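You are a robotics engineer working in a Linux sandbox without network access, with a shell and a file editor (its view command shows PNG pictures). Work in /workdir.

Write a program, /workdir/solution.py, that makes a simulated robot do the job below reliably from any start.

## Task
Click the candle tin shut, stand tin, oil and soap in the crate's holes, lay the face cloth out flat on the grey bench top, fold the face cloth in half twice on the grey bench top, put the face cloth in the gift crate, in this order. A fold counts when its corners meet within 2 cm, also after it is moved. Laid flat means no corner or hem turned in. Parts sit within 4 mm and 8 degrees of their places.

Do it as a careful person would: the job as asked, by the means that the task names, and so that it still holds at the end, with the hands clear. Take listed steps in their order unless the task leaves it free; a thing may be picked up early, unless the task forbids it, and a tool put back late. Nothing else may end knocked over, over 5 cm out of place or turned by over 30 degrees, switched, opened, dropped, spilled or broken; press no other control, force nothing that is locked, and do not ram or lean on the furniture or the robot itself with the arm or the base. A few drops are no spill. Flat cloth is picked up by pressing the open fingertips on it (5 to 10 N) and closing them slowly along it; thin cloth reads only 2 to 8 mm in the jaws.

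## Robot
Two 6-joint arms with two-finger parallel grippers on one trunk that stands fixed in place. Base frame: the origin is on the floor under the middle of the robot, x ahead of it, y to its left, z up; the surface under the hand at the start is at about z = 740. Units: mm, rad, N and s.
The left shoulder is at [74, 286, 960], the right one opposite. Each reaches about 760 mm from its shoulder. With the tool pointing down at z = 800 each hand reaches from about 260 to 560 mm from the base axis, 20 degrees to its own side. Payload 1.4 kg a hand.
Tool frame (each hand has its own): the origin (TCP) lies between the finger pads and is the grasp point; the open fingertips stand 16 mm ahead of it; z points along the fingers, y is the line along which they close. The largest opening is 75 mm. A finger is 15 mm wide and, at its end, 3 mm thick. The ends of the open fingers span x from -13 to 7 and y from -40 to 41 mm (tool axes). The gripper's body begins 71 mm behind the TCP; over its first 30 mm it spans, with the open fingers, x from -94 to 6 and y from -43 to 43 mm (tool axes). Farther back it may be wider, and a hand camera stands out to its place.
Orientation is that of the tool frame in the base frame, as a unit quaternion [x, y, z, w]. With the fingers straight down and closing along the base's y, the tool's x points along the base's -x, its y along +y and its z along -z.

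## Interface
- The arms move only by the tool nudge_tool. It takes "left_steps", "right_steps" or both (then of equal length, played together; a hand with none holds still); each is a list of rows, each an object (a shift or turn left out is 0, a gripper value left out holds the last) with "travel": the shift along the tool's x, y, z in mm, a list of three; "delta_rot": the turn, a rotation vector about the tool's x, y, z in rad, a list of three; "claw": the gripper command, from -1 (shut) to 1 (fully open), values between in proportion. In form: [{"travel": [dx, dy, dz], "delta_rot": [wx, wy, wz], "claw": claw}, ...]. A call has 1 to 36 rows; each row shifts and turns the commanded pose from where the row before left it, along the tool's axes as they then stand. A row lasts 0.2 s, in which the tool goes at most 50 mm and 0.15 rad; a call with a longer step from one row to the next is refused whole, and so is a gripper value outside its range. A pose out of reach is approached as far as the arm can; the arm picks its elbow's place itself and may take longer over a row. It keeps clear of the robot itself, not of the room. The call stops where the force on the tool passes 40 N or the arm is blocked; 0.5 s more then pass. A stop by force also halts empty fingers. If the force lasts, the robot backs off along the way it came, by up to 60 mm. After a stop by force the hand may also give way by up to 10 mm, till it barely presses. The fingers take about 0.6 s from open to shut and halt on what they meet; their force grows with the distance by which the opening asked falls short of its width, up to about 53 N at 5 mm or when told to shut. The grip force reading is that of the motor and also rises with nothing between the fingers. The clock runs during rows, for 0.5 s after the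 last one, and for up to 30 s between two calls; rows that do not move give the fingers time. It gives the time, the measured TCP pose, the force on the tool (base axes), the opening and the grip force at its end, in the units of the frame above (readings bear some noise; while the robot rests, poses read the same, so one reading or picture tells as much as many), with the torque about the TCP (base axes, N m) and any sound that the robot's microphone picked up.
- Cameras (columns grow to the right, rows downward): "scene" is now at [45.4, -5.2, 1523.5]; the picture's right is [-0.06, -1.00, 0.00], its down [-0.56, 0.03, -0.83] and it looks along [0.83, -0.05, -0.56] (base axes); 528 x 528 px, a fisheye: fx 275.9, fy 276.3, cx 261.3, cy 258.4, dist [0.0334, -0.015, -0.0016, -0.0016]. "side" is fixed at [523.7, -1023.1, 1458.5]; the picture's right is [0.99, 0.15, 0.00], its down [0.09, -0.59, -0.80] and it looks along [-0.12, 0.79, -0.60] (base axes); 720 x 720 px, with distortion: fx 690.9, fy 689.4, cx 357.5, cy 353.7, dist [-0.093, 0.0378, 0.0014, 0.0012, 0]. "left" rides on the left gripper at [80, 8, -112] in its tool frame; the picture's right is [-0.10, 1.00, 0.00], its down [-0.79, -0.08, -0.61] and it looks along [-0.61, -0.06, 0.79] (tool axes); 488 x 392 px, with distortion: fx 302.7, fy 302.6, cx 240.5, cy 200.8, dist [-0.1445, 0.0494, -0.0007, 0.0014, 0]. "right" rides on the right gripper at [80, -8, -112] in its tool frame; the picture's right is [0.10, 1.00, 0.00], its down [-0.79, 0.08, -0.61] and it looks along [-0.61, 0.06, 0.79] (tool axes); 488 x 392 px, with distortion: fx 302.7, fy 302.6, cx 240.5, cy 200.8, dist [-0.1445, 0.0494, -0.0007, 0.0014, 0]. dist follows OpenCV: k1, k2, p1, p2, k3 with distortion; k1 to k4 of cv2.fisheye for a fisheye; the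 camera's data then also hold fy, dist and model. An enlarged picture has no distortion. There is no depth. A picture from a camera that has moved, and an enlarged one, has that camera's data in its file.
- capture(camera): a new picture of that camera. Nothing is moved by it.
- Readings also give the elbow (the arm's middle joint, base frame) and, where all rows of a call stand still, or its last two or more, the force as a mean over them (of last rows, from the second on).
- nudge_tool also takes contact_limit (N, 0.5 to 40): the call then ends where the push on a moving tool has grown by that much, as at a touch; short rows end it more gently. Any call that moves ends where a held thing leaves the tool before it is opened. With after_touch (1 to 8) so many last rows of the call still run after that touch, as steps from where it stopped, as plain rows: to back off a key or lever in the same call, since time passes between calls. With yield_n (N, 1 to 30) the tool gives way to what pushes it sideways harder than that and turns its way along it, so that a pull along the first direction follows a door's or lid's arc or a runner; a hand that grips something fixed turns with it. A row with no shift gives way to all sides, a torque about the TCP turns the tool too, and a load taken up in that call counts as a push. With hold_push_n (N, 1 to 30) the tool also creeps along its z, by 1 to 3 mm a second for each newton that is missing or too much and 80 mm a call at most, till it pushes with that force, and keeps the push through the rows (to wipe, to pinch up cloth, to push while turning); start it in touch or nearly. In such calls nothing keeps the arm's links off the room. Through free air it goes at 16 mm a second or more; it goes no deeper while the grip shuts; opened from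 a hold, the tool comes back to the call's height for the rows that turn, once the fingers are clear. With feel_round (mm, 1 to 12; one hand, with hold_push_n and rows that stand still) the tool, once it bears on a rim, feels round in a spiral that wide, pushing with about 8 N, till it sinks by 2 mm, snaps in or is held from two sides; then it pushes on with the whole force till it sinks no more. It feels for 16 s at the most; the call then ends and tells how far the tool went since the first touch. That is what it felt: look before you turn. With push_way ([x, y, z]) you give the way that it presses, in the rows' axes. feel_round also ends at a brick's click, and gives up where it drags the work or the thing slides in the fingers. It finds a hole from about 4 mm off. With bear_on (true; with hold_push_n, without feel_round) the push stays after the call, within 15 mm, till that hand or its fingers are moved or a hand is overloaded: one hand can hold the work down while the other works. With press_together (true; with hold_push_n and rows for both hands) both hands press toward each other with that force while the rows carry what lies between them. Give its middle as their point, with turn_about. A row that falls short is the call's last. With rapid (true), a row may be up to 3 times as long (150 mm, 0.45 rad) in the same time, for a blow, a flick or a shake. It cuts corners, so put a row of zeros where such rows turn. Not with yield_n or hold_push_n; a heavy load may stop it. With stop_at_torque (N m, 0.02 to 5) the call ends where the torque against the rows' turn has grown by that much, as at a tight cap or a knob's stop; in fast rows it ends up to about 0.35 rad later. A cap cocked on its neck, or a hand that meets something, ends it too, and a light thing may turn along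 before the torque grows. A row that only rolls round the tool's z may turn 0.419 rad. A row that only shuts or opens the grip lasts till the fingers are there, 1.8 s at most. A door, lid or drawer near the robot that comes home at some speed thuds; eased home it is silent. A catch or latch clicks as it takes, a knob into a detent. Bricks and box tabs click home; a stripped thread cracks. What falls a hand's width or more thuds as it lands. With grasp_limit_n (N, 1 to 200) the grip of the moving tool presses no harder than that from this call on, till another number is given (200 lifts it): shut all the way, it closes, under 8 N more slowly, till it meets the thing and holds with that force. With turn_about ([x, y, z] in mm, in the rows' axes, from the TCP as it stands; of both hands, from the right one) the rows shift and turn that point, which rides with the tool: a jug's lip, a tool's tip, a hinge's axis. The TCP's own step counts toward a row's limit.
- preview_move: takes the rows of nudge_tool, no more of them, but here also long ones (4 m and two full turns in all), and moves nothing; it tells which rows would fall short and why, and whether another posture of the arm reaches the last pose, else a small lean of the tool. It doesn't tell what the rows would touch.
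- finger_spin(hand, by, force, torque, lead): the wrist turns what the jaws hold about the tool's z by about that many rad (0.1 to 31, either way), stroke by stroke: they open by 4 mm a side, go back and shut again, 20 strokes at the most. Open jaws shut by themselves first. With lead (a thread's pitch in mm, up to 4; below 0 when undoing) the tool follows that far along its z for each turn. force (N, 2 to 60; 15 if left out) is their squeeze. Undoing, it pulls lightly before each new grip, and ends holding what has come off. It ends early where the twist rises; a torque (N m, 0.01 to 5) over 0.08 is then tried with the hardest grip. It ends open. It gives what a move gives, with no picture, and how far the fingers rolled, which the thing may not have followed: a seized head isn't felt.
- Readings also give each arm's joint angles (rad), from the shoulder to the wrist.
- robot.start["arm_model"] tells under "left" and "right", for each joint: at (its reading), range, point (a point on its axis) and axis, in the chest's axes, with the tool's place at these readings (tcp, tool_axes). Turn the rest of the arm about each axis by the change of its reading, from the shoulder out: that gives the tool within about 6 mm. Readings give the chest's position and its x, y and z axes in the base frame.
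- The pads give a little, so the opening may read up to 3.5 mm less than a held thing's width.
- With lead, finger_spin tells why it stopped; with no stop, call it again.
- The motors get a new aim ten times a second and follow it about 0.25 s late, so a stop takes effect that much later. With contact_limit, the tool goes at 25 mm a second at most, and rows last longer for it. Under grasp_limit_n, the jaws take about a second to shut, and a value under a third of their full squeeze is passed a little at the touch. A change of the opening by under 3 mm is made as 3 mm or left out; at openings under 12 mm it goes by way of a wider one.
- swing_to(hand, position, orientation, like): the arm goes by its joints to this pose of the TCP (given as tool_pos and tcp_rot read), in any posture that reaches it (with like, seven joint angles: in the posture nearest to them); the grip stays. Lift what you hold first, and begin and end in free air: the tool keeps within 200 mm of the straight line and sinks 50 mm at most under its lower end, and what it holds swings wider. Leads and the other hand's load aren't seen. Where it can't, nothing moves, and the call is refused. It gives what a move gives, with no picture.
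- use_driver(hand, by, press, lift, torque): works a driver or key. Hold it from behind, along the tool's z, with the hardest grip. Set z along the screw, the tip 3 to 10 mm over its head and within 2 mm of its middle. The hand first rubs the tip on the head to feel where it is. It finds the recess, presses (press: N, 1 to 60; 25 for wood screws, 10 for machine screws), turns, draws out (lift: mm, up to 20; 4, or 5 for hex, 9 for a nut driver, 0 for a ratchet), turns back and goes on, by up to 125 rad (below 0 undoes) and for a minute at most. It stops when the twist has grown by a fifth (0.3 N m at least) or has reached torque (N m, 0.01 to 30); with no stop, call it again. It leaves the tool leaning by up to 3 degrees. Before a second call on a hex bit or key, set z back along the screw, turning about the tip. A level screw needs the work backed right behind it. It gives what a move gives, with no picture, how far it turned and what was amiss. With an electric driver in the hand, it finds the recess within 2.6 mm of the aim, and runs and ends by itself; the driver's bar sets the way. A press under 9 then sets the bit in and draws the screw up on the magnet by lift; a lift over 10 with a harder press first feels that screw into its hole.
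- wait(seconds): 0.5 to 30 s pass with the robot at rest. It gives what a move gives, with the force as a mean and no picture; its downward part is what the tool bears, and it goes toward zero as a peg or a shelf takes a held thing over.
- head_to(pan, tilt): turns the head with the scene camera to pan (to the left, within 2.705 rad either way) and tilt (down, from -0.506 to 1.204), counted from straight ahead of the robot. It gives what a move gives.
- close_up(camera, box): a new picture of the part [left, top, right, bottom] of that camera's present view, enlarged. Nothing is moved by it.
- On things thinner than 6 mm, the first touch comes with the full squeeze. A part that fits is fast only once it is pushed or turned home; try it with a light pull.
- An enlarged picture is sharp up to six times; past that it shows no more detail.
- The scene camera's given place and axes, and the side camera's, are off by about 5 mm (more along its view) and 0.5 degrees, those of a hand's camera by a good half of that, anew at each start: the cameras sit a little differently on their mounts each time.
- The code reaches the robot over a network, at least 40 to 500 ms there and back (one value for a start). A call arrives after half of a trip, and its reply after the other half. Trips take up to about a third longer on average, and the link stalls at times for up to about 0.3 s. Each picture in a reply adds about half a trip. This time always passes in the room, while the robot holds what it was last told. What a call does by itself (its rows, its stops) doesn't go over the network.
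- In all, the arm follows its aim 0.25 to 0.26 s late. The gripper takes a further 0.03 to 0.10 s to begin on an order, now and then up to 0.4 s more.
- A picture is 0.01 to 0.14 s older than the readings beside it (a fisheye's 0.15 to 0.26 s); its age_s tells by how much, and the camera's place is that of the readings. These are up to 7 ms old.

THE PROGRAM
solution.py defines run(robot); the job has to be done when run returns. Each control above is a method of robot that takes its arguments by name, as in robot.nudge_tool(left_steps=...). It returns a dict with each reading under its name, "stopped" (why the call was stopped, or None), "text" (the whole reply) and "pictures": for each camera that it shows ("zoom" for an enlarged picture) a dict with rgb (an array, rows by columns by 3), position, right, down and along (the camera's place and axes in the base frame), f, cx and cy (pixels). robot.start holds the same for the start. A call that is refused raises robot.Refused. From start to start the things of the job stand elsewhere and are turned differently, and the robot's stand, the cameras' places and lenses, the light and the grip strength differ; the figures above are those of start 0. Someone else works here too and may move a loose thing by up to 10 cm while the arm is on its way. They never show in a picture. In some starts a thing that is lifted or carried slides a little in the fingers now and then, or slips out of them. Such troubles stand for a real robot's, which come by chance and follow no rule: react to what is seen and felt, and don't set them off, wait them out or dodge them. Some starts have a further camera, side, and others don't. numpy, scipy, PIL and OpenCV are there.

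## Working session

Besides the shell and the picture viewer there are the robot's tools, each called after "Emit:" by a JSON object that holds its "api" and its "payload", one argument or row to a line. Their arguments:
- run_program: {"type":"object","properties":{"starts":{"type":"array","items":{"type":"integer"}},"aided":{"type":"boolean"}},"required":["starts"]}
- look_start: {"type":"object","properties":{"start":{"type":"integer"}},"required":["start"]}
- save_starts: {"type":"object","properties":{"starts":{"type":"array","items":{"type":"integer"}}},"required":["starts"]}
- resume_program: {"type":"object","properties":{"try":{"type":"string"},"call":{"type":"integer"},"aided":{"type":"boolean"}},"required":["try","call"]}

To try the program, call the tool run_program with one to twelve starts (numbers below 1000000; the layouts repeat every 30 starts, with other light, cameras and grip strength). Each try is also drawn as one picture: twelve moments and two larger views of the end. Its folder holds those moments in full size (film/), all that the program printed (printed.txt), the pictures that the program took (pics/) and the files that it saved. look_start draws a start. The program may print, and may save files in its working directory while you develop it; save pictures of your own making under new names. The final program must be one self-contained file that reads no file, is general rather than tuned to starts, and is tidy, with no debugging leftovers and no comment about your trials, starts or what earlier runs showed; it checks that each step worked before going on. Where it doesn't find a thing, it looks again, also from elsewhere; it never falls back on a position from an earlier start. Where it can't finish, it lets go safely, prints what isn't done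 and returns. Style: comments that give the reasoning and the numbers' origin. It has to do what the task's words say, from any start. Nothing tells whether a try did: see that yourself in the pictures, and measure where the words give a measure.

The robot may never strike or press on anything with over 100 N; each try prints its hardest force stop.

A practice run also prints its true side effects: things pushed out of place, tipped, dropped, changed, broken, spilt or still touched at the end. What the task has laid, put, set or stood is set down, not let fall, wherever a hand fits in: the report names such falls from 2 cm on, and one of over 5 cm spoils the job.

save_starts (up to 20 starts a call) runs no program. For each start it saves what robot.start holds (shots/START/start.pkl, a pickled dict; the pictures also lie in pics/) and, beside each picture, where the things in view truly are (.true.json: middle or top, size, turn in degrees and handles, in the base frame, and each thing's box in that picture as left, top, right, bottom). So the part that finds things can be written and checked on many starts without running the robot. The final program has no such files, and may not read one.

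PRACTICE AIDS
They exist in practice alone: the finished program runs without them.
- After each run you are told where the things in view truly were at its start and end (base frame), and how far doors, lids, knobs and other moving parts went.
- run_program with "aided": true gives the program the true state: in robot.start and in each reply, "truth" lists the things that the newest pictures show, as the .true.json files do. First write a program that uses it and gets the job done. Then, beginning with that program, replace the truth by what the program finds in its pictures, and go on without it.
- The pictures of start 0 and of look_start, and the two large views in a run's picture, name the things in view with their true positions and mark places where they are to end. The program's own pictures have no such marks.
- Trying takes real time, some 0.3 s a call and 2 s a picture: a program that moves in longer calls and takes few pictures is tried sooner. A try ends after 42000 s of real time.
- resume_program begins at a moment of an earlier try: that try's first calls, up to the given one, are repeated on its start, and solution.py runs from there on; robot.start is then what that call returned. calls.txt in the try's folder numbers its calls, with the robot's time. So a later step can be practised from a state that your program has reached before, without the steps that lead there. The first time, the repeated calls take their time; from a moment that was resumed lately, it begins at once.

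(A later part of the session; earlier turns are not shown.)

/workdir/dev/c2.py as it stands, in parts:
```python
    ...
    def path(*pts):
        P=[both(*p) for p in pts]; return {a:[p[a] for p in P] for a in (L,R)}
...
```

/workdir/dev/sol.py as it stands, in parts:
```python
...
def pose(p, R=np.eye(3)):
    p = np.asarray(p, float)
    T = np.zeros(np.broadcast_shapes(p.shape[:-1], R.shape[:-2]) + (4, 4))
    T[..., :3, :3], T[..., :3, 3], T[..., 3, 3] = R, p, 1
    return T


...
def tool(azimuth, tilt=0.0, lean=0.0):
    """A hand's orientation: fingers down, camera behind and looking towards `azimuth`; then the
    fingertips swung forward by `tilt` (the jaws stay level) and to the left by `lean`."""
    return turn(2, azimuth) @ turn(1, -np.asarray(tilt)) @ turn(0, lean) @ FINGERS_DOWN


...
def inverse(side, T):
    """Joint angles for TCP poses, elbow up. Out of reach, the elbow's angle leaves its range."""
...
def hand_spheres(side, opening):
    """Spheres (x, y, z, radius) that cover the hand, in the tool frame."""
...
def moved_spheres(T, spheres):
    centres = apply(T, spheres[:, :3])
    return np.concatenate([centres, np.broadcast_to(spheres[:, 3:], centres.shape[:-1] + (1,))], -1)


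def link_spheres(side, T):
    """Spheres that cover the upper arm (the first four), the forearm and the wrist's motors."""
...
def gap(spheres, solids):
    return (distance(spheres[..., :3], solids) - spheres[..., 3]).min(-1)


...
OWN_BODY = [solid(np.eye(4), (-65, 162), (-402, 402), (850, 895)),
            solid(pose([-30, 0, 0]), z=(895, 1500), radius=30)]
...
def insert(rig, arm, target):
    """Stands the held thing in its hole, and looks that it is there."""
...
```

View /workdir/dev/m1.png

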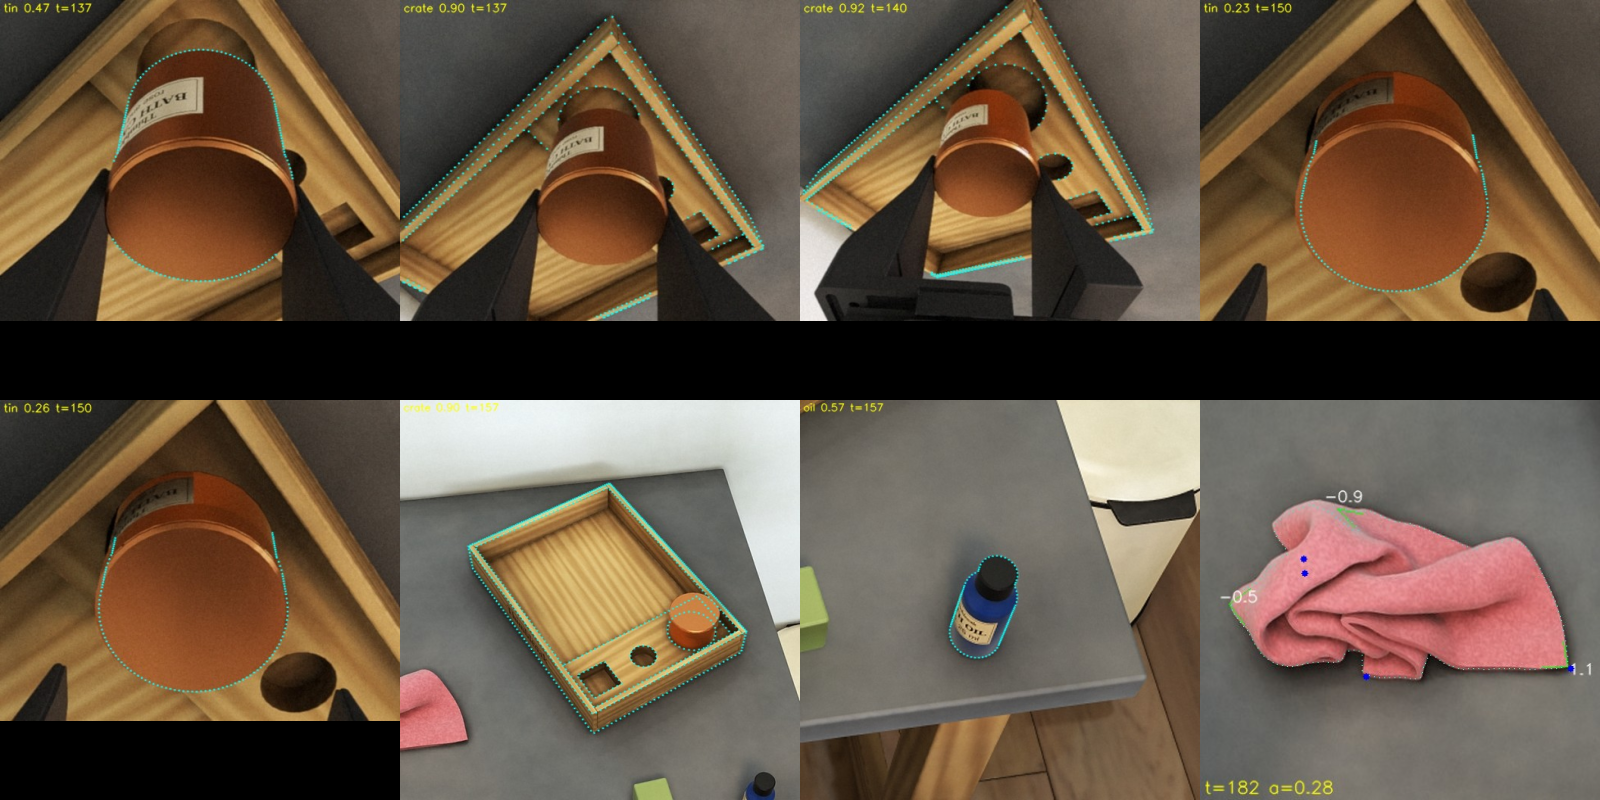

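```bash
cd /workdir && sed -n '/CHECKPOINT cal/,$p' runs/035_start65/log.txt | grep -v locate | head -8 | cut -c1-170; sed -n 50,58p runs/035_start65/calls.txt | cut -c1-300; sed -n '/FILLED/,$p' runs/035_start49/log.txt | head -14 | cut -c1-200; sed -n '/FILLED/,$p' runs/035_start31/log.txt | head -30 | cut -c1-250; sed -n '/^JOINT_RANGE/,+75p' src/10_geometry.py
```

```text
  55.8 CHECKPOINT cal call 42
  57.1 crate [ 518.9 -391.2  740. ] [166.4   0. ] 0.91 moved [0.2 0. ]
  57.1 transfer lid right [ 228.8 -452.9  758.5] [-121.3    0.     0. ] -> [ 272.2 -238.3  798.5] [2.2 0.  0. ] 0.00
  64.9    stop:  ['right hand out of reach, approached as far as the arm can'] 507.75726725926916
  65.8    stop:  ['right hand out of reach, approached as far as the arm can'] 510.19864368739366
  66.8 trouble the fingers met something on their way to the lid
  70.0 crate [ 518.9 -391.2  740. ] [166.4   0. ] 0.91 moved [ 0.1 -0. ]
  70.0 transfer lid right [ 225.2 -455.4  760.4] [-121.3    0.     0. ] -> [ 272.2 -238.3  798.5] [2.2 0.  0. ] 0.00
50 63.0 s nudge_tool
51 63.2 s close_up
52 64.9 s nudge_tool
53 65.8 s nudge_tool
54 66.8 s nudge_tool
55 68.8 s nudge_tool
56 70.0 s wait
57 70.3 s close_up
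58 71.2 s capture
 261.7 FILLED 971.16
 262.9 crate [554.3 303.8 740. ] [-57.8   0. ] 0.93 moved [ 0. -0.]
 262.9 room inf 3.09
 262.9 trouble the crate cannot be slid to a better place
 267.3 crate [554.2 303.8 740. ] [-57.8   0. ] 0.93 moved [-0.  0.]
 267.3 room inf 3.09
 271.1 CLOTH area 0.28 sides [131. 245.  25. 210.] true 0.24 [ 98. 152. 224.  77.] 808.00
 271.1 carry [('left', [0.0, 0.0])] [296.  372.2 740. ] [-31.9   0. ] -> [ 46.2 482.8 740. ] [24.7  0. ] 0.68 rows 67
 281.9 pinch 0 36.00 left [291.8 374.1 769. ] [-31.7  -0.8   0.1] off [-4.3  2.1 13. ] w 9.90 [-0.8  0.2  9.9]
 297.4    stop:  ['left hand out of reach, approached as far as the arm can'] 515.6525517283051
 298.5    stop:  ['left hand out of reach, approached as far as the arm can'] 515.7187132982338
 299.4    stop:  ['left hand out of reach, approached as far as the arm can'] 515.643589911254
 300.3    stop:  ['left hand out of reach, approached as far as the arm can'] 515.643589911254
 303.6 trouble the cloth could not be carried on
 231.6 FILLED 962.65
 232.7 crate [ 561.4 -354.2  740. ] [-102.8    0. ] 0.91 moved [-0. -0.]
 232.7 room 1.07 1.07
 239.1 CLOTH area 0.28 sides [255.  94. 187. 114.] true 0.28 [ 99. 156. 246.  53.] 803.00
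 239.1 corner [ 417.1 -119. ] 1.04 True
 239.1 carry [('right', [-45.0, 0.0])] [438.8 -99.8 740. ] [41.6  0. ] -> [ 489.3 -135.2  740. ] [95.3  0. ] 1.11 rows 70
 249.3 pinch 0 36.00 right [441.2 -98.  756.9] [-3.5 -0.5  0. ] off [2.3 1.8 0.9] w 4.00 [0.3 0.2 8.9]
 274.9 CLOTH area 0.51 sides [ 48. 402.   7. 384.] true 0.51 [207. 240. 256. 282.] 775.00
 274.9 hem [608.6  36.6] [391.5 210.5] -0.58 True
 274.9 carry [('right', [180.0, 0.0]), ('left', [180.0, 0.0])] [493.9 107.8 740. ] [-129.2    0. ] -> [634.3  85.1 740. ] [-178.4    0. ] 3.60 rows 49
 289.7 pinch 0 33.00 right [561.6  54.1 684.5] [42.7 33.8 21.7] off [-18.9  28.7 -70.8] w 3.50 [ 6.3  1.8 -0.9]
 289.7 pinch 0 33.00 left [409.2 173.9 757.1] [50.7 -0.1 -1.6] off [ 4.3 -6.6  1.1] w 4.80 [1.9 0.4 4.7]
 290.8    stop: stopped in row 3 (right hand): the force on the tool passed its limit at 45 N (the reading [] 23.851357489598655
 292.2    stop: stopped in row 3 (right hand): the arm was blocked; the commanded pose is now the measured ['right hand out of reach, approached as far as the arm can'] 105.18037623650173
 293.7    stop: stopped in row 3 (right hand): the arm was blocked; the commanded pose is now the measured ['right hand out of reach, approached as far as the arm can'] 95.55143271838261
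 294.7    stop:  ['right hand out of reach, approached as far as the arm can'] 90.35192320561424
 297.9    stop:  ['right hand out of reach, approached as far as the arm can'] 61.30144863517663
 297.9 trouble the cloth could not be carried on
 303.7    stop: stopped in row 23 (right hand): the arm was blocked; the commanded pose is now the measure [] 569.109831107892
 303.7 trouble an arm was stopped on its way
 304.5    stop:  ['right hand out of reach, approached as far as the arm can'] 568.8427912605748
 304.5 trouble an arm was stopped on its way
 305.3    stop:  ['right hand out of reach, approached as far as the arm can'] 568.9409729337036
 305.3 trouble an arm was stopped on its way
 306.1    stop:  ['right hand out of reach, approached as far as the arm can'] 568.3360449998013
 306.1 trouble an arm was stopped on its way
 306.9    stop:  ['right hand out of reach, approached as far as the arm can'] 568.2177008753339
 306.9 trouble an arm was stopped on its way
 307.7    stop:  ['right hand out of reach, approached as far as the arm can'] 568.2177008753339
 307.7 trouble an arm was stopped on its way
JOINT_RANGE = np.array([[-2.583, 3.019], [-1.536, 2.059], [0.42, 3.054],
                        [-1.536, 1.536], [0.035, 3.107], [-2.059, 2.059]])


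def arm_base(side):
    return np.array([60.0, 300.0 * side, 960.0])


def forward(side, q):
    """The poses of shoulder, elbow, forearm's end and TCP at the joint angles q."""
    q = np.moveaxis(np.asarray(q, float), -1, 0)
    base = pose(arm_base(side), turn(2, -side * q[0]))
    shoulder = base @ pose([20, 0, 0], turn(1, q[1]))
    elbow = shoulder @ pose([0, 0, UPPER_ARM], turn(1, q[2] - np.pi / 2))
    wrist = elbow @ pose(FOREARM, turn(1, q[3] - np.pi / 2))
    flange = wrist @ pose([0, 0, -WRIST_DROP], turn(0, side * (q[4] - np.pi / 2)) @ turn(2, side * q[5]))
    return shoulder, elbow, wrist, flange @ pose(WRIST_TO_TCP, FINGERS_DOWN)


def inverse(side, T):
    """Joint angles for TCP poses, elbow up. Out of reach, the elbow's angle leaves its range."""
    R = T[..., :3, :3] @ FINGERS_DOWN
    centre = T[..., :3, 3] - R @ WRIST_TO_TCP - arm_base(side)
    swing = bearing(centre)
    M = turn(2, -swing) @ R
    pitch = np.arctan2(M[..., 0, 2], M[..., 2, 2])
    out = norm(centre[..., :2]) - 20 + WRIST_DROP * np.sin(pitch)
    up = centre[..., 2] + WRIST_DROP * np.cos(pitch)
    a, b, wanted = UPPER_ARM, norm(FOREARM), np.hypot(out, up)
    d = np.clip(wanted, 20, a + b - 1e-6)
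    q1 = np.pi / 2 - np.arctan2(up, out) - np.arccos((a * a + d * d - b * b) / (2 * a * d))
    q2 = np.pi + np.arctan2(FOREARM[2], FOREARM[0]) - np.arccos((a * a + b * b - d * d) / (2 * a * b))
    q2 = q2 - np.maximum(wanted - d, 0) / 1000
    return np.stack([-side * swing, q1, q2, pitch - q1 - q2 + np.pi,
                     np.pi / 2 + side * np.arcsin(np.clip(-M[..., 1, 2], -1, 1)),
                     side * np.arctan2(M[..., 1, 0], M[..., 1, 1])], -1)


# ------------------------------------------------------------------ shapes
# The gripper in its tool frame: the task's figures, with the finger's taper read off a side view.
# A finger's front edge is at x = 6; by height z, where its back edge lies and how thick it is.
FINGER_Z = np.array([-66.0, -56.0, -44.0, -32.0, -10.0, 16.0])
FINGER_BACK = np.array([-94.0, -94.0, -62.0, -48.0, -28.0, -6.0])
FINGER_THICK = np.array([25.0, 25.0, 21.0, 16.0, 7.0, 3.0])
FINGERTIP = 16.0
WIDE_OPEN = 75.0


@lru_cache
def hand_spheres(side, opening):
    """Spheres (x, y, z, radius) that cover the hand, in the tool frame."""
    rows = []
    for z in (14.5, 7, -2, -12, -22, -33, -45, -56):
        back, thick = np.interp(z, FINGER_Z, FINGER_BACK), np.interp(z, FINGER_Z, FINGER_THICK)
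        r = thick / 2
        for x in np.linspace(6 - r, back + r, max(2, int((6 - back) / max(thick, 7)) + 1)):
            rows += [(x, s * (opening / 2 + r), z, r) for s in (-1, 1)]
    rows += [(x, y, -77, 14) for x in (-6, -31, -56, -82) for y in (-31, -10, 10, 31)]
    rows += [(-44, 0, z, 31) for z in (-105, -135, -165)] + [(-80, 0, -98, 18)]
    rows += [(x, 6 * side, -119, 8) for x in (0, 20, 40, 60)] + [(84, 8 * side, -118, 19)]
    return np.array(rows)


def hand_hulls(opening):
    """The corners of convex pieces that cover the hand, in the tool frame."""
    hulls = [[(x, y, z) for x in (6, -94) for y in (-45, 45) for z in (-68, -101)]]
    for side in (-1, 1):
        slices = [[(x, side * (opening / 2 + y), z) for x in (6, back) for y in (0, thick)]
                  for z, back, thick in zip(FINGER_Z, FINGER_BACK, FINGER_THICK)]
        hulls += [a + b for a, b in zip(slices, slices[1:])]
    return np.array(hulls, float)


def moved_spheres(T, spheres):
    centres = apply(T, spheres[:, :3])
    return np.concatenate([centres, np.broadcast_to(spheres[:, 3:], centres.shape[:-1] + (1,))], -1)
```

```bash
cd /workdir && awk '$2>270 && $2<305' runs/035_start31/calls.txt; ls runs/035_start31/film runs/035_start31; ls runs/035_start31/pics | tail -5; cat > /tmp/q.py <<'E'
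import sys; sys.path.insert(0,'/workdir/dev')
from sol import *
np.set_printoptions(precision=2)
for side,p,az,t in ((-1,(228.8,-452.9,758.5),-121.3,0),(1,(46,483,770),70,0),(-1,(580,25,756),50.8,25),(-1,(561.6,54.1,684.5),42.7,33.8)):
    T=pose(p,tool(np.radians(az),np.radians(t))); print(inverse(side,T), gap(moved_spheres(T,hand_spheres(side,70)),OWN_BODY), gap(link_spheres(side,T)[4:],OWN_BODY))
print(OWN_BODY)
E
python3 /tmp/q.py; sed -n '/^def link_spheres/,$p' src/10_geometry.py; grep -n -B3 -A8 "^OWN_BODY" src/*.py | head -40
```

```text
187 273.9 s nudge_tool
188 274.9 s wait
189 275.0 s capture
190 275.2 s close_up
191 280.9 s nudge_tool
192 282.7 s nudge_tool
193 286.0 s nudge_tool
194 288.9 s nudge_tool
195 289.7 s nudge_tool
196 290.8 s nudge_tool
197 292.2 s nudge_tool
198 293.7 s nudge_tool
199 294.7 s nudge_tool
200 297.9 s nudge_tool
201 303.7 s nudge_tool
202 304.5 s nudge_tool
runs/035_start31:
calls.txt
dbg
film
film.png
log.txt
pics
printed.txt
solution.py
state_cal.pkl
state_filled.pkl

runs/035_start31/film:
00_0s.png
01_12s.png
02_40s.png
03_56s.png
04_81s.png
05_103s.png
06_132s.png
07_161s.png
08_201s.png
09_233s.png
10_275s.png
11_328s.png
205_zoom.png
217_scene.json
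217_scene.png
218_zoom.json
218_zoom.png
[-0.92  0.32  2.49  0.33  1.57  1.2 ] 40.33478598070166 96.94429202015559
[-1.57  0.23  2.54  0.37  1.57 -0.34] -14.19801899941092 121.494698772503
[ 0.54  1.51  0.22  1.    1.43 -0.31] 326.302086198286 175.50328140377516
[ 0.6   1.43  0.74  0.39  1.49 -0.12] 307.12280270430733 177.14298202321206
[array([ 48.5,   0. ,   0. , 113.5, 402. ,   0. , 850. , 895. ]), array([ -30.,    0.,    0.,    0.,    0.,   30.,  895., 1500.])]
def link_spheres(side, T):
    """Spheres that cover the upper arm (the first four), the forearm and the wrist's motors."""
    shoulder, elbow, wrist, _ = forward(side, inverse(side, T))
    upper = np.array([(0, 0, z, 40) for z in (60, 130, 200, 264)], float)
    fore = np.array([(x, 0, 55, 42) for x in (30, 85, 140, 195, 245)], float)
    motors = np.array([(20, 0, -30, 42), (60, 0, -74, 38), (80, 0, -74, 36)], float)
    return np.concatenate([moved_spheres(shoulder, upper), moved_spheres(elbow, fore),
                           moved_spheres(wrist, motors)], -2)


def solid(T, x=(0, 0), y=(0, 0), z=(0, 0), radius=0.0):
    """An upright box with rounded sides, given by its extents in the frame T; with extents of
    zero in x and y it is a cylinder."""
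    centre = apply(T, [np.mean(x), np.mean(y), 0])
    return np.array([centre[0], centre[1], yaw_of(T), (x[1] - x[0]) / 2, (y[1] - y[0]) / 2, radius,
                     centre[2] + z[0], centre[2] + z[1]])


def distance(points, solids):
    """From each point to the nearest of the solids; below zero inside one."""
    nearest = np.full(points.shape[:-1], 1e4)
    for x, y, yaw, half_x, half_y, radius, low, high in solids:
        dx, dy, c, s = points[..., 0] - x, points[..., 1] - y, np.cos(yaw), np.sin(yaw)
        a, b = abs(c * dx + s * dy) - half_x, abs(c * dy - s * dx) - half_y
        a = np.hypot(np.maximum(a, 0), np.maximum(b, 0)) + np.minimum(np.maximum(a, b), 0) - radius
        b = np.maximum(low - points[..., 2], points[..., 2] - high)
        nearest = np.minimum(nearest, np.hypot(np.maximum(a, 0), np.maximum(b, 0))
                             + np.minimum(np.maximum(a, b), 0))
    return nearest


def gap(spheres, solids):
    return (distance(spheres[..., :3], solids) - spheres[..., 3]).min(-1)


def gap_between(a, b):
    """The least gap between two sets of spheres."""
    p, q = a[..., :3], b[..., :3]
    d2 = (p ** 2).sum(-1)[..., :, None] + (q ** 2).sum(-1)[..., None, :] - 2 * p @ np.swapaxes(q, -1, -2)
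    return (np.sqrt(abs(d2)) - a[..., :, None, 3] - b[..., None, :, 3]).min((-1, -2))


# The robot's own shoulder plate and mast, measured in its head camera's picture.
OWN_BODY = [solid(np.eye(4), (-65, 162), (-402, 402), (850, 895)),
            solid(pose([-30, 0, 0]), z=(895, 1500), radius=30)]
src/10_geometry.py-249-
src/10_geometry.py-250-
src/10_geometry.py-251-# The robot's own shoulder plate and mast, measured in its head camera's picture.
src/10_geometry.py:252:OWN_BODY = [solid(np.eye(4), (-65, 162), (-402, 402), (850, 895)),
src/10_geometry.py-253-            solid(pose([-30, 0, 0]), z=(895, 1500), radius=30)]
```

View /workdir/runs/035_start31/film.png

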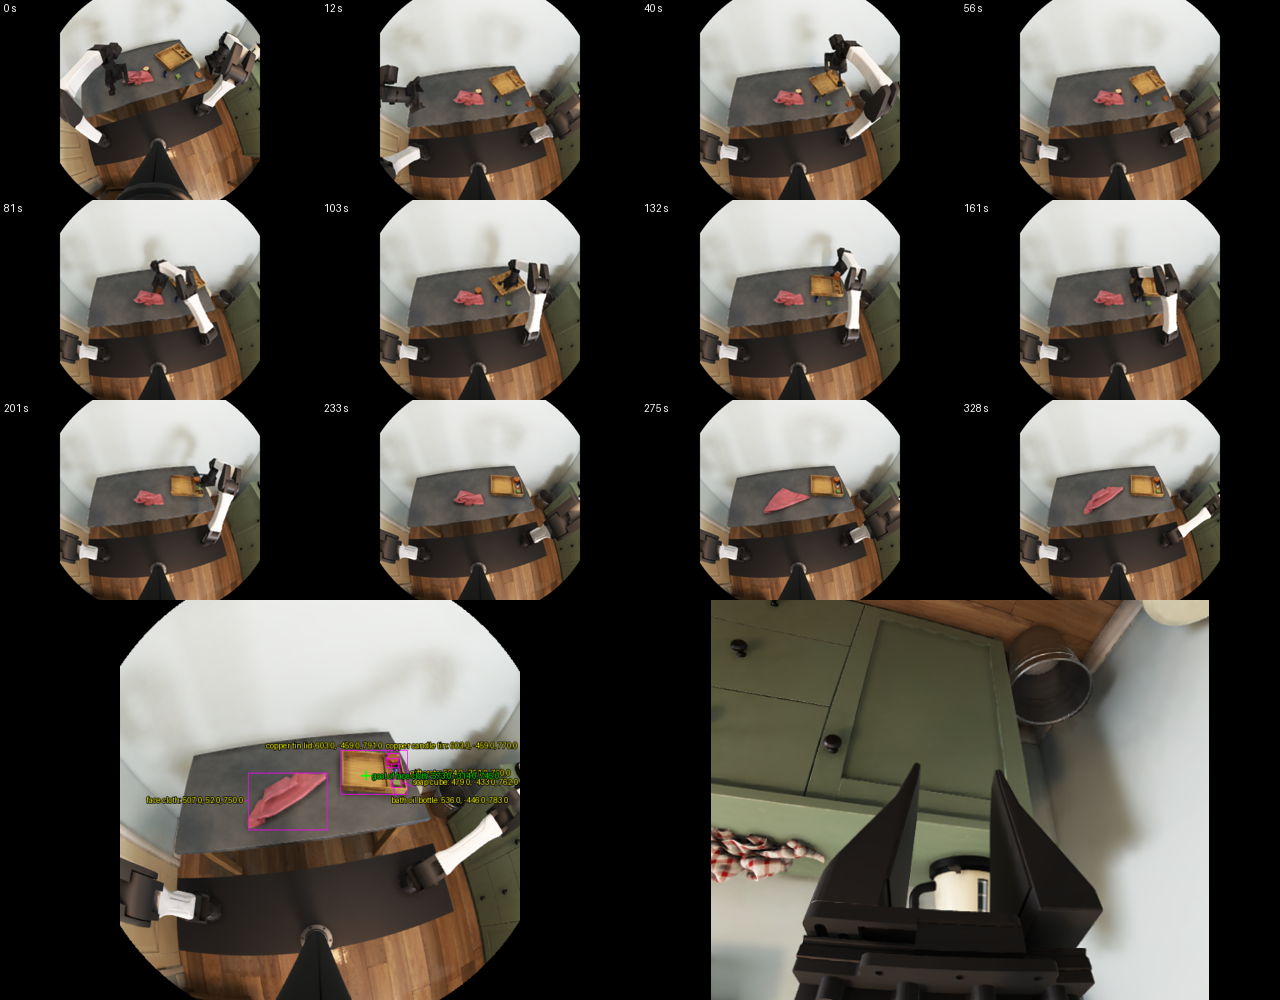

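```bash
cd /workdir && awk '$1>1009 && $1<1040' runs/035_start38/log.txt | cut -c1-220 | head -30; awk '$1>1145 && $1<1163' runs/035_start38/log.txt | cut -c1-220; sed -n '/^def overhead/,$p' src/55_cloth_sight.py; grep -h "pinch " runs/035_*/log.txt | sed -E 's/.*off \[(.*)\] w.*/\1/' | awk '{if ($3<-4 || $1*$1+$2*$2>200) print}' | head -30
```

```text
1009.7 CHECKPOINT flat1 call 392
1009.7 drag 44.45
1009.7 carry [('left', [90.0, 0.0]), ('right', [90.0, 14.0])] [292.1 181.  740. ] [0.7 0. ] -> [465.2 173.8 740. ] [1.2 0. ] 0.10 rows 17
1009.7   T f1 before [36.5, 36.5] [[-246, 151, 3], [-248, -149, 3], [43, -148, 5], [43, 147, 5]] [[-423, 325, 244], [-444, -676, 246]]
1017.0   T f1 down [36.5, 36.5] [[-246, 151, 3], [-248, -149, 3], [43, -148, 5], [43, 147, 5]] [[-232, 136, 10], [-234, -131, 12]]
1025.8 pinch 0 36.00 left [291.5 311.  759. ] [90.7 -0.8 -0.4] off [ 1.3 -3.2  3. ] w 4.60 [0.2 0.7 9.3]
1025.8 pinch 0 36.00 right [294.1  46.7 761.6] [91.3 14.5 -0.3] off [0.3 2.7 4.6] w 4.90 [ 0.2 -0.7 10.2]
1025.8   T f1 pinched [4.6, 4.9] [[-228, 146, 1], [-237, -144, 1], [22, -151, 5], [18, 146, 5]] [[-231, 132, 3], [-234, -128, 6]]
1029.8   T f1 hung [4.6, 4.6] [[-120, 138, 71], [-127, -148, 60], [-1, -147, 5], [-4, 149, 5]] [[-121, 123, 72], [-122, -140, 75]]
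1029.8 aim [13.8  2.3 20.1  2.3]
1032.5   T f1 laid [4.6, 4.6] [[-48, 141, 18], [-53, -145, 14], [2, -147, 5], [-4, 149, 5]] [[-50, 126, 18], [-44, -138, 21]]
1036.1 look down left 0.03
1036.1 look down right 4.93
1037.7    stop: stopped in row 3 (left hand): the arm was blocked; the commanded pose is now the measured  [] 109.21115777272357
1037.7   T f1 after [35.7, 36.0] [[-1, 141, 14], [-1, -152, 16], [0, -148, 4], [-4, 149, 4]] RES L [4, -8, 10] R [-1, -4, 12]
1037.7 trouble an arm was stopped on its way
1147.1 pinch 0 36.00 left [294.1 313.1 758.7] [92.1 -0.7 -0.3] off [ 2.  -3.2  2.8] w 4.60 [-0.8  0.9  9.5]
1147.1 pinch 0 36.00 right [300.6  48.2 761.6] [92.3 14.8 -0.3] off [-0.1  3.8  4.7] w 4.10 [-0.2 -0.2  8.4]
1147.1   T f1 pinched [4.6, 4.1] [[-223, 145, 1], [-232, -146, 1], [24, -154, 3], [26, 144, 3]] [[-226, 131, 3], [-230, -130, 6]]
1151.0   T f1 hung [4.6, 3.8] [[-121, 137, 73], [-127, -148, 60], [-1, -149, 3], [-5, 149, 3]] [[-123, 124, 74], [-121, -141, 76]]
1151.0 aim [13.7  1.8 19.6  1.8]
1153.9   T f1 laid [4.6, 3.8] [[-45, 138, 17], [-57, -151, 12], [1, -148, 3], [-5, 148, 3]] [[-47, 126, 18], [-49, -143, 20]]
1157.3    stop: stopped in row 13 (left hand): the arm was blocked; the commanded pose is now the measured [] 99.7713729686146
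1157.3 look down left 0.03
1157.3 look down right 28.68
1162.8 pairs [[-7, 13], [4, 4]]
1162.8   T f1 after [35.7, 36.0] [[3, 134, 13], [-4, -153, 13], [-3, -150, 3], [-4, 148, 3]] RES L [6, -14, 10] R [-1, -3, 10]
1162.8 SEEN1 [[-3, 3], [-7, 2], [-4, 2], [-4, 1]]
1162.8 CHECKPOINT half2 call 446
1162.8 carry [('left', [90.0, 0.0])] [447.1 319.5 740. ] [-88.5   0. ] -> [456.1  92.5 740. ] [-88.5   0. ] 0.00 rows 16
1162.8   T f2 before [35.7] [[3, 3, 3], [6, 2, 13], [-281, 5, 13], [-296, -1, 3]] [[-273, 4, 95]]
def overhead(rig, arm, point, beside):
    """The pose that puts a hand's camera as nearly straight above a point as the arm reaches, with
    the point showing above the fingertips, and how far off the vertical that is; or None."""
    rng, n = np.random.default_rng(5), 12000
    way, off = bearing(point - arm_base(arm.side)), 260 * rng.uniform(0, 1, n) ** 2
    R = tool(way + rng.uniform(-2.1, 2.1, n), rng.uniform(-0.6, 0.5, n), rng.uniform(-0.8, 0.8, n))
    T = pose(point + at_height(-off[:, None] * heading(way), 230) - R @ arm.mount[:3, 3], R)
    across, down, along = apply(inv(T @ arm.mount), [point])[:, 0].T
    good = (abs(across / along) < 0.4) & (abs(down / along + 0.36) < 0.07) & (arm.slack(T) > 0.1)
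    T, off = T[good], off[good]
    for k in np.argsort(off / 15 + abs(arm.joints(T) - arm.joints(arm.T)).max(-1))[:80]:
        if rig.room(arm, T[k], None, beside) > 20:
            return T[k], off[k]
    return None, np.inf


def look_down(rig, points):
    """The hand cameras' views of a point for each given arm. From straight above, no layer hides
    one that sticks out beneath it, and their heights don't matter."""
    goals = {arm: arm.rest for arm in rig.arms}
    for arm, point in points.items():
        goals[arm], off = overhead(rig, arm, point, goals[rig.other(arm)])
        log("look down", arm.name, off)  #D
        if goals[arm] is None:
            raise Trouble("no hand can look at the cloth's corner")
    rig.travel(goals)
    return [rig.hand_close_view(arm, point, 115) for arm, point in points.items()]
-18.9  28.7 -70.8
18.7 -4.3 -4.8
11.   9.1  3.5
 -5.  -16.7  -2.5
-4.1 -6.4 -4.8
  7.7 -12.4  -4.1
 -1.9 -10.5  -5.6
 -5.7 -12.7  -5.9
-4.2 -0.6 -4.8
 2.  -3.5 -4.1
-1.7 -9.7 -6. 
  0.2 -12.9  -5.4
  5.6 -12.5  -4.1
  4.4 -13.   -4.3
  4.3 -14.   -3.8
11.6  8.8  7.5
10.6 17.   5. 
15.  -0.8  1. 
  9.9 -10.9   2.4
 12.8 -14.8  -6.8
 10.1 -14.8  -6.1
25.6 26.3  3.3
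```

```bash
cd /workdir && sed -n '1,/^def overhead/p' src/55_cloth_sight.py; for s in 39 57 48; do echo == $s; tail -32 runs/035_start$s/log.txt | grep -v -E "locate|T st" | cut -c1-150 | head -18; done
```

```text
# -------------------------------------------------------- seeing the cloth
CLOTH = 296.0                       # the length of its side, measured lying flat
LAYER = 6.0                         # how much each layer adds to a stack's height

# A corner of the outline: its place, the directions of the two edges that leave it (the cloth lies
# anticlockwise of the first), their angle, how much it looks like a real one, and where it is on the rim.
Corner = namedtuple("Corner", "xy first second angle merit index")


def fitted_line(points):
    centre = points.mean(0)
    return centre, np.linalg.svd(points - centre, full_matrices=False)[2][0]


def crossing(a, b):
    return a[0] + a[1] * cross2(b[0] - a[0], b[1]) / (cross2(a[1], b[1]) + 1e-9)


def cloth_mask(view):
    """The cloth's pixels; they end where its colour has fallen to half."""
    pink = view.mask("pink") & view.over_bench(120)
    found, labels = blobs(cv2.morphologyEx(pink.astype(np.uint8), cv2.MORPH_OPEN, np.ones((3, 3))))
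    if not found or found[0][0] < 60:
        raise Trouble("the cloth is not to be seen")
    pink, strength = labels == found[0][2], view.tones[1]
    nearby = cv2.dilate(np.minimum(strength, np.median(strength[pink])) * pink, np.ones((5, 5)))
    found, labels = blobs(pink & (strength > 0.5 * nearby))
    return labels == found[0][2]


def border(mask):
    """The smoothed outline of a mask's largest part."""
    contours = cv2.findContours(mask.astype(np.uint8), cv2.RETR_EXTERNAL, cv2.CHAIN_APPROX_NONE)[0]
    return gaussian_filter1d(max(contours, key=len)[:, 0].astype(float), 1.5, axis=0, mode="wrap")


class Outline:
    """The cloth in plan, for a stack of so many layers. `rim` runs anticlockwise round it, a point
    every 2 mm. Its foot lies where the picture's outline, cast on its bottom and on its top, overlaps."""

    def __init__(self, view, layers=1, floor=TABLE):
        self.view, self.mask = view, cloth_mask(view)
        contour = border(self.mask)
        self.whole = view.within(contour, 2).all()
        casts = [view.on_level(contour, floor + z)[:, :2] for z in (1, layers * LAYER - 1)]
        low = casts[0].min(0) - 5
        shape = np.ceil(np.minimum(casts[0].max(0) + 5 - low, 1000) * 2).astype(int)[::-1]
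        foot, top = [cv2.fillPoly(np.zeros(shape, np.uint8), [np.int32((cast - low) * 16)], 1, shift=3) for cast in casts]
        rim = border(foot & top) / 2 + low
        twice = cross2(rim, np.roll(rim, -1, 0))
        self.area = abs(twice.sum()) / 2
        self.centre = twice @ (rim + np.roll(rim, -1, 0)) / (3 * twice.sum())
        self.rim = along_loop(rim if twice.sum() > 0 else rim[::-1], 2.0)[0]

    def solids(self):
        """Boxes round five slices of it: a low skirt each, and a core as high as a loose heap."""
        _, size, yaw = cv2.minAreaRect(self.rim.astype(np.float32))
        frame = standing(self.centre, np.radians(yaw + 90 * (size[1] > size[0])))
        x, y, _ = apply(inv(frame), at_height(self.rim, TABLE)).T
        cuts, boxes = np.linspace(x.min(), x.max(), 6), []
        for low, high in zip(cuts, cuts[1:]):
            across = y[(x >= low - 1) & (x <= high + 1)]
            boxes.append(solid(frame, (low, high), (across.min(), across.max()), (0, 16)))
            if np.ptp(across) > 36:
                boxes.append(solid(frame, np.clip((low, high), cuts[0] + 15, cuts[-1] - 15),
                                   (across.min() + 15, across.max() - 15), (0, 45)))
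        return boxes

    def along(self, first, last):
        return self.rim[np.arange(first, last + 1) % len(self.rim)]

    @cached_property
    def relief(self):
        """How fast the shade changes within the cloth (a share per mm); zero where it lies flat."""
        scale = self.view.scale(at_height(self.centre, TABLE))
        inner = (depth_in(self.mask) > 3 * scale).astype(np.float32)
        shade = np.log(self.view.tones[2] + 0.05)
        shade = cv2.GaussianBlur(shade * inner, (0, 0), 2 * scale) / (cv2.GaussianBlur(inner, (0, 0), 2 * scale) + 1e-6)
        return np.hypot(*np.gradient(shade)) * scale * (depth_in(self.mask) > 5 * scale)

    def roughness(self, xy, radius):
        around = xy + np.concatenate([ring(r, 0, n=24)[:, :2] for r in np.arange(3, radius, 3)])
        return np.percentile(self.view.sample(self.relief, self.view.pixels(at_height(around, TABLE + LAYER))), 95)

    @cached_property
    def corners(self):
        """A real corner is pointed, has straight edges, and mostly lies flat; a fold's end is round."""
        ahead, behind = np.roll(self.rim, -11, 0) - self.rim, np.roll(self.rim, 11, 0) - self.rim
        bend = wrap(bearing(ahead) - bearing(-behind))
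        peaks = (bend > 0.6) & (bend >= np.max([np.roll(bend, k) for k in range(-10, 11)], 0))
        found = []
        for i in np.nonzero(peaks)[0]:
            sides = [self.along(i + 4, i + 20), self.along(i - 20, i - 4)[::-1]]
            lines = [fitted_line(side) for side in sides]
            first, second = [way * np.sign(way @ (side[-1] - side[0])) for (_, way), side in zip(lines, sides)]
            angle, apex = (bearing(second) - bearing(first)) % (2 * np.pi), crossing(*lines)
            near = self.along(i - 6, i + 6)
            point = near[np.argmin(near @ unit(first + second))]
            blunt = norm(apex - point) * np.sin(angle / 2)
            wavy = max(cross2(side - centre, way).std() for side, (centre, way) in zip(sides, lines))
            rough = self.roughness(point + 30 * unit(first + second), 28)
            merit = norm(point - self.centre) / 60 - blunt / 3 - wavy / 2 - min(rough / 0.03, 1) - 4 * max(angle - 1.7, 0)
            found.append(Corner(point + 1.5 * unit(apex - point), first, second, angle, merit, i))
            DEBUG.setdefault("feat", {})[i] = (blunt, wavy, rough)  #D
        return found

    @cached_property
    def quad(self):
        """Where on the rim its four outermost corners are, anticlockwise."""
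        yaw = np.radians(cv2.minAreaRect(self.rim.astype(np.float32))[2])
        return np.argmax(heading(yaw + np.pi / 4 + np.arange(4) * np.pi / 2) @ self.rim.T, 1)

    def edge(self, first, last):
        """The rim between two of its points."""
        return self.along(first, first + (last - first) % len(self.rim))

    @cached_property
    def edges(self):
        return [self.edge(a, b) for a, b in zip(self.quad, np.roll(self.quad, -1))]

    @cached_property
    def sides(self):
        return np.array([norm(edge[-1] - edge[0]) for edge in self.edges])

    def lies_flat(self, slack=14):
        """A corner or hem turned in, or a pleat, would shorten a side or cost area."""
        points = self.rim[self.quad]
        square = [any(norm(c.xy - p) < 8 and abs(c.angle - np.pi / 2) < 0.3 for c in self.corners) for p in points]
        return (self.whole and all(square) and self.area > 0.96 * CLOTH ** 2 and self.sides.min() > CLOTH - slack
                and abs(norm(points[0] - points[2]) - norm(points[1] - points[3])) < 2 * slack)


def look_at_cloth(rig, layers=1, floor=TABLE):
    """The cloth's outline, with both arms out of the way."""
    rig.park()
    rig.note(rig.robot.wait(seconds=0.5))
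    rough = Outline(rig.overview())
    low, high = rough.rim.min(0), rough.rim.max(0)
    outline = Outline(rig.close_view(at_height((low + high) / 2, TABLE), norm(rough.rim - (low + high) / 2).max() + 45),
                      layers, floor)
    rig.cloth = outline.solids()
    show_cloth(rig, outline)  #D
    return outline


def lying_corner(view, guess, ahead, aside, top=LAYER):
    """Where a corner that lies on the bench is, within 25 mm of a guess. `ahead` and `aside` point out
    of the cloth across its two edges, and `top` is its thickness. A hidden edge stays as guessed."""
    mask, corner, steps = cloth_mask(view), np.array(guess, float), np.arange(-25, 25, 0.5)
    for out, along in ((ahead, aside), (aside, ahead)) * 2:
        # An edge that faces the camera shows its foot against the bench, one that faces away its top.
        z = TABLE + (1.0 if (view.eye[:2] - corner) @ out > 0 else top)
        across = corner - np.arange(6, 34, 3)[:, None, None] * along + steps[:, None] * out
        pixels = view.pixels(at_height(across, z))
        cloth = view.sample(mask, pixels) > 0.5
        bench = (view.sample(view.screened, pixels) == 0) & view.within(pixels) & ~cloth
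        ends = [np.nonzero(row)[0][-1] for row in cloth if row.any()]
        ends = [k for k, row in zip(ends, bench[cloth.any(1)]) if row[k + 1:k + 7].sum() == 6]
        if len(ends) >= 3:
            corner += out * np.percentile(steps[ends], 70)      # of staggered layers, the outermost
    return corner


def top_corner(view, envelope, ahead, aside, top):
    """The corner of a stack's top layer, which lies `top` above the bench and up to 40 mm within
    the corner of the whole stack. It is evenly lit, and shades what lies beside it."""
    shade, corner, steps = np.log(view.rgb[..., 0] + 8), np.array(envelope, float), np.arange(-40, 14, 0.25)
    for (out, along), first in zip(((ahead, aside), (aside, ahead)) * 2, (30, 12, 7, 7)):
        corner += out * ((envelope - corner) @ out)
        across = corner - np.arange(first, first + 14)[:, None, None] * along + steps[:, None] * out
        profile = gaussian_filter1d(np.median(view.sample(shade, view.pixels(at_height(across, TABLE + top))), 0), 1.5)
        drops = np.nonzero(profile[:-8] - profile[8:] > 0.05)[0]
        if len(drops):
            corner += out * steps[drops[0] + 7]
    return corner


def overhead(rig, arm, point, beside):
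== 39
 707.3 crate [ 477.8 -447.4  740. ] [-13.5   0. ] 0.90 moved [-0.4 -0.1]
 707.3 room 0.99 0.99
 713.5 CLOTH area 0.26 sides [141. 158. 126. 154.] true 0.24 [18.  9.  9. 16.] 796.00
 713.5 corner [ 519.9 -532.9] -0.11 False
 713.5 corner [ 527.8 -463.8] -0.55 False
 713.5 corner [ 404.9 -354.5] -0.46 False
 713.5 corner [ 547.3 -463.9] -1.45 False
 713.5 corner [ 540.1 -395.4] -2.28 False
 713.5 trouble the cloth would not lie flat
 720.7 crate [ 477.9 -447.4  740. ] [-13.5   0. ] 0.89 moved [ 0.1 -0. ]
 720.7 room 0.99 0.99
 727.0 CLOTH area 0.26 sides [139. 158. 128. 155.] true 0.24 [18.  9.  9. 16.] 796.00
 727.0 corner [ 527.7 -463.2] -0.29 False
 727.0 corner [ 519.3 -533. ] -0.23 False
 727.0 corner [ 405.  -354.5] -0.42 False
 727.0 corner [ 548.1 -463.5] -1.33 False
 727.0 corner [ 540.3 -395.5] -2.08 False
 727.0 trouble the cloth would not lie flat
== 57
 676.0 crate [ 642.8 -162.2  740. ] [-130.7    0. ] 0.88 moved [-0.1 -0. ]
 676.0 room 3.55 1.15
 682.4 CLOTH area 0.26 sides [147. 143. 138. 139.] true 0.23 [15. 32. 18. 13.] 796.00
 682.4 corner [ 728.2 -229.5] -0.25 False
 682.4 corner [ 605.2 -146.6] -0.75 False
 682.4 corner [690. -27.] -0.91 False
 682.4 corner [ 800.3 -129.5] -1.22 False
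 682.4 corner [750.9 -61.1] -7.23 False
 682.4 trouble the cloth would not lie flat
 688.2 crate [ 642.9 -162.2  740. ] [-130.7    0. ] 0.88 moved [0.1 0. ]
 688.2 room 3.56 1.15
 694.6 CLOTH area 0.26 sides [147. 143. 137. 140.] true 0.23 [15. 32. 18. 13.] 796.00
 694.6 corner [ 727.3 -229.6] -0.38 False
 694.6 corner [ 605.4 -146.4] -0.82 False
 694.6 corner [690.1 -26.8] -0.88 False
 694.6 corner [ 800.7 -129.7] -1.14 False
 694.6 corner [749.8 -59.8] -6.97 False
 694.6 trouble the cloth would not lie flat
== 48
 782.2 pinch 0 75.00 right [460.9 136.1 768.3] [ 2.1 44.1  1.6] off [15.  -0.8  1. ] w 14.40 [0.1 0.6 9.2]
 808.5 CLOTH area 0.21 sides [125. 141. 134. 144.] true 0.23 [37. 30. 16. 16.] 788.00
 808.5 extent [138.3 163.4] 0.21
 808.5 look down right 31.52
 815.4 CHANCE 0.96 [[11, -3], [11, -2], [9, -5], [0, 0]] env [13, 1]
 823.2 crate [ 617.9 -145.1  740. ] [-135.1    0. ] 0.88 moved [0.4 0.2]
 823.2 room 3.38 1.80
 829.5 CLOTH area 0.26 sides [133. 159. 145. 155.] true 0.23 [37. 30. 16. 16.] 788.00
 829.5 corner [ 794.8 -119.1] 0.49 False
 829.5 corner [568.6 -98.7] 0.08 False
 829.5 corner [675.  -17.1] -1.28 False
 829.5 corner [ 678.3 -211.4] -1.24 False
 829.5 trouble the cloth would not lie flat
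 834.5 crate [ 617.9 -145.1  740. ] [-135.    0.] 0.86 moved [-0.  0.]
 834.5 room 3.38 1.80
 842.3 CLOTH area 0.26 sides [133. 159. 145. 155.] true 0.23 [37. 30. 16. 16.] 788.00
 842.3 corner [ 794.8 -119. ] 0.49 False
 842.3 corner [568.6 -98.7] 0.09 False
```

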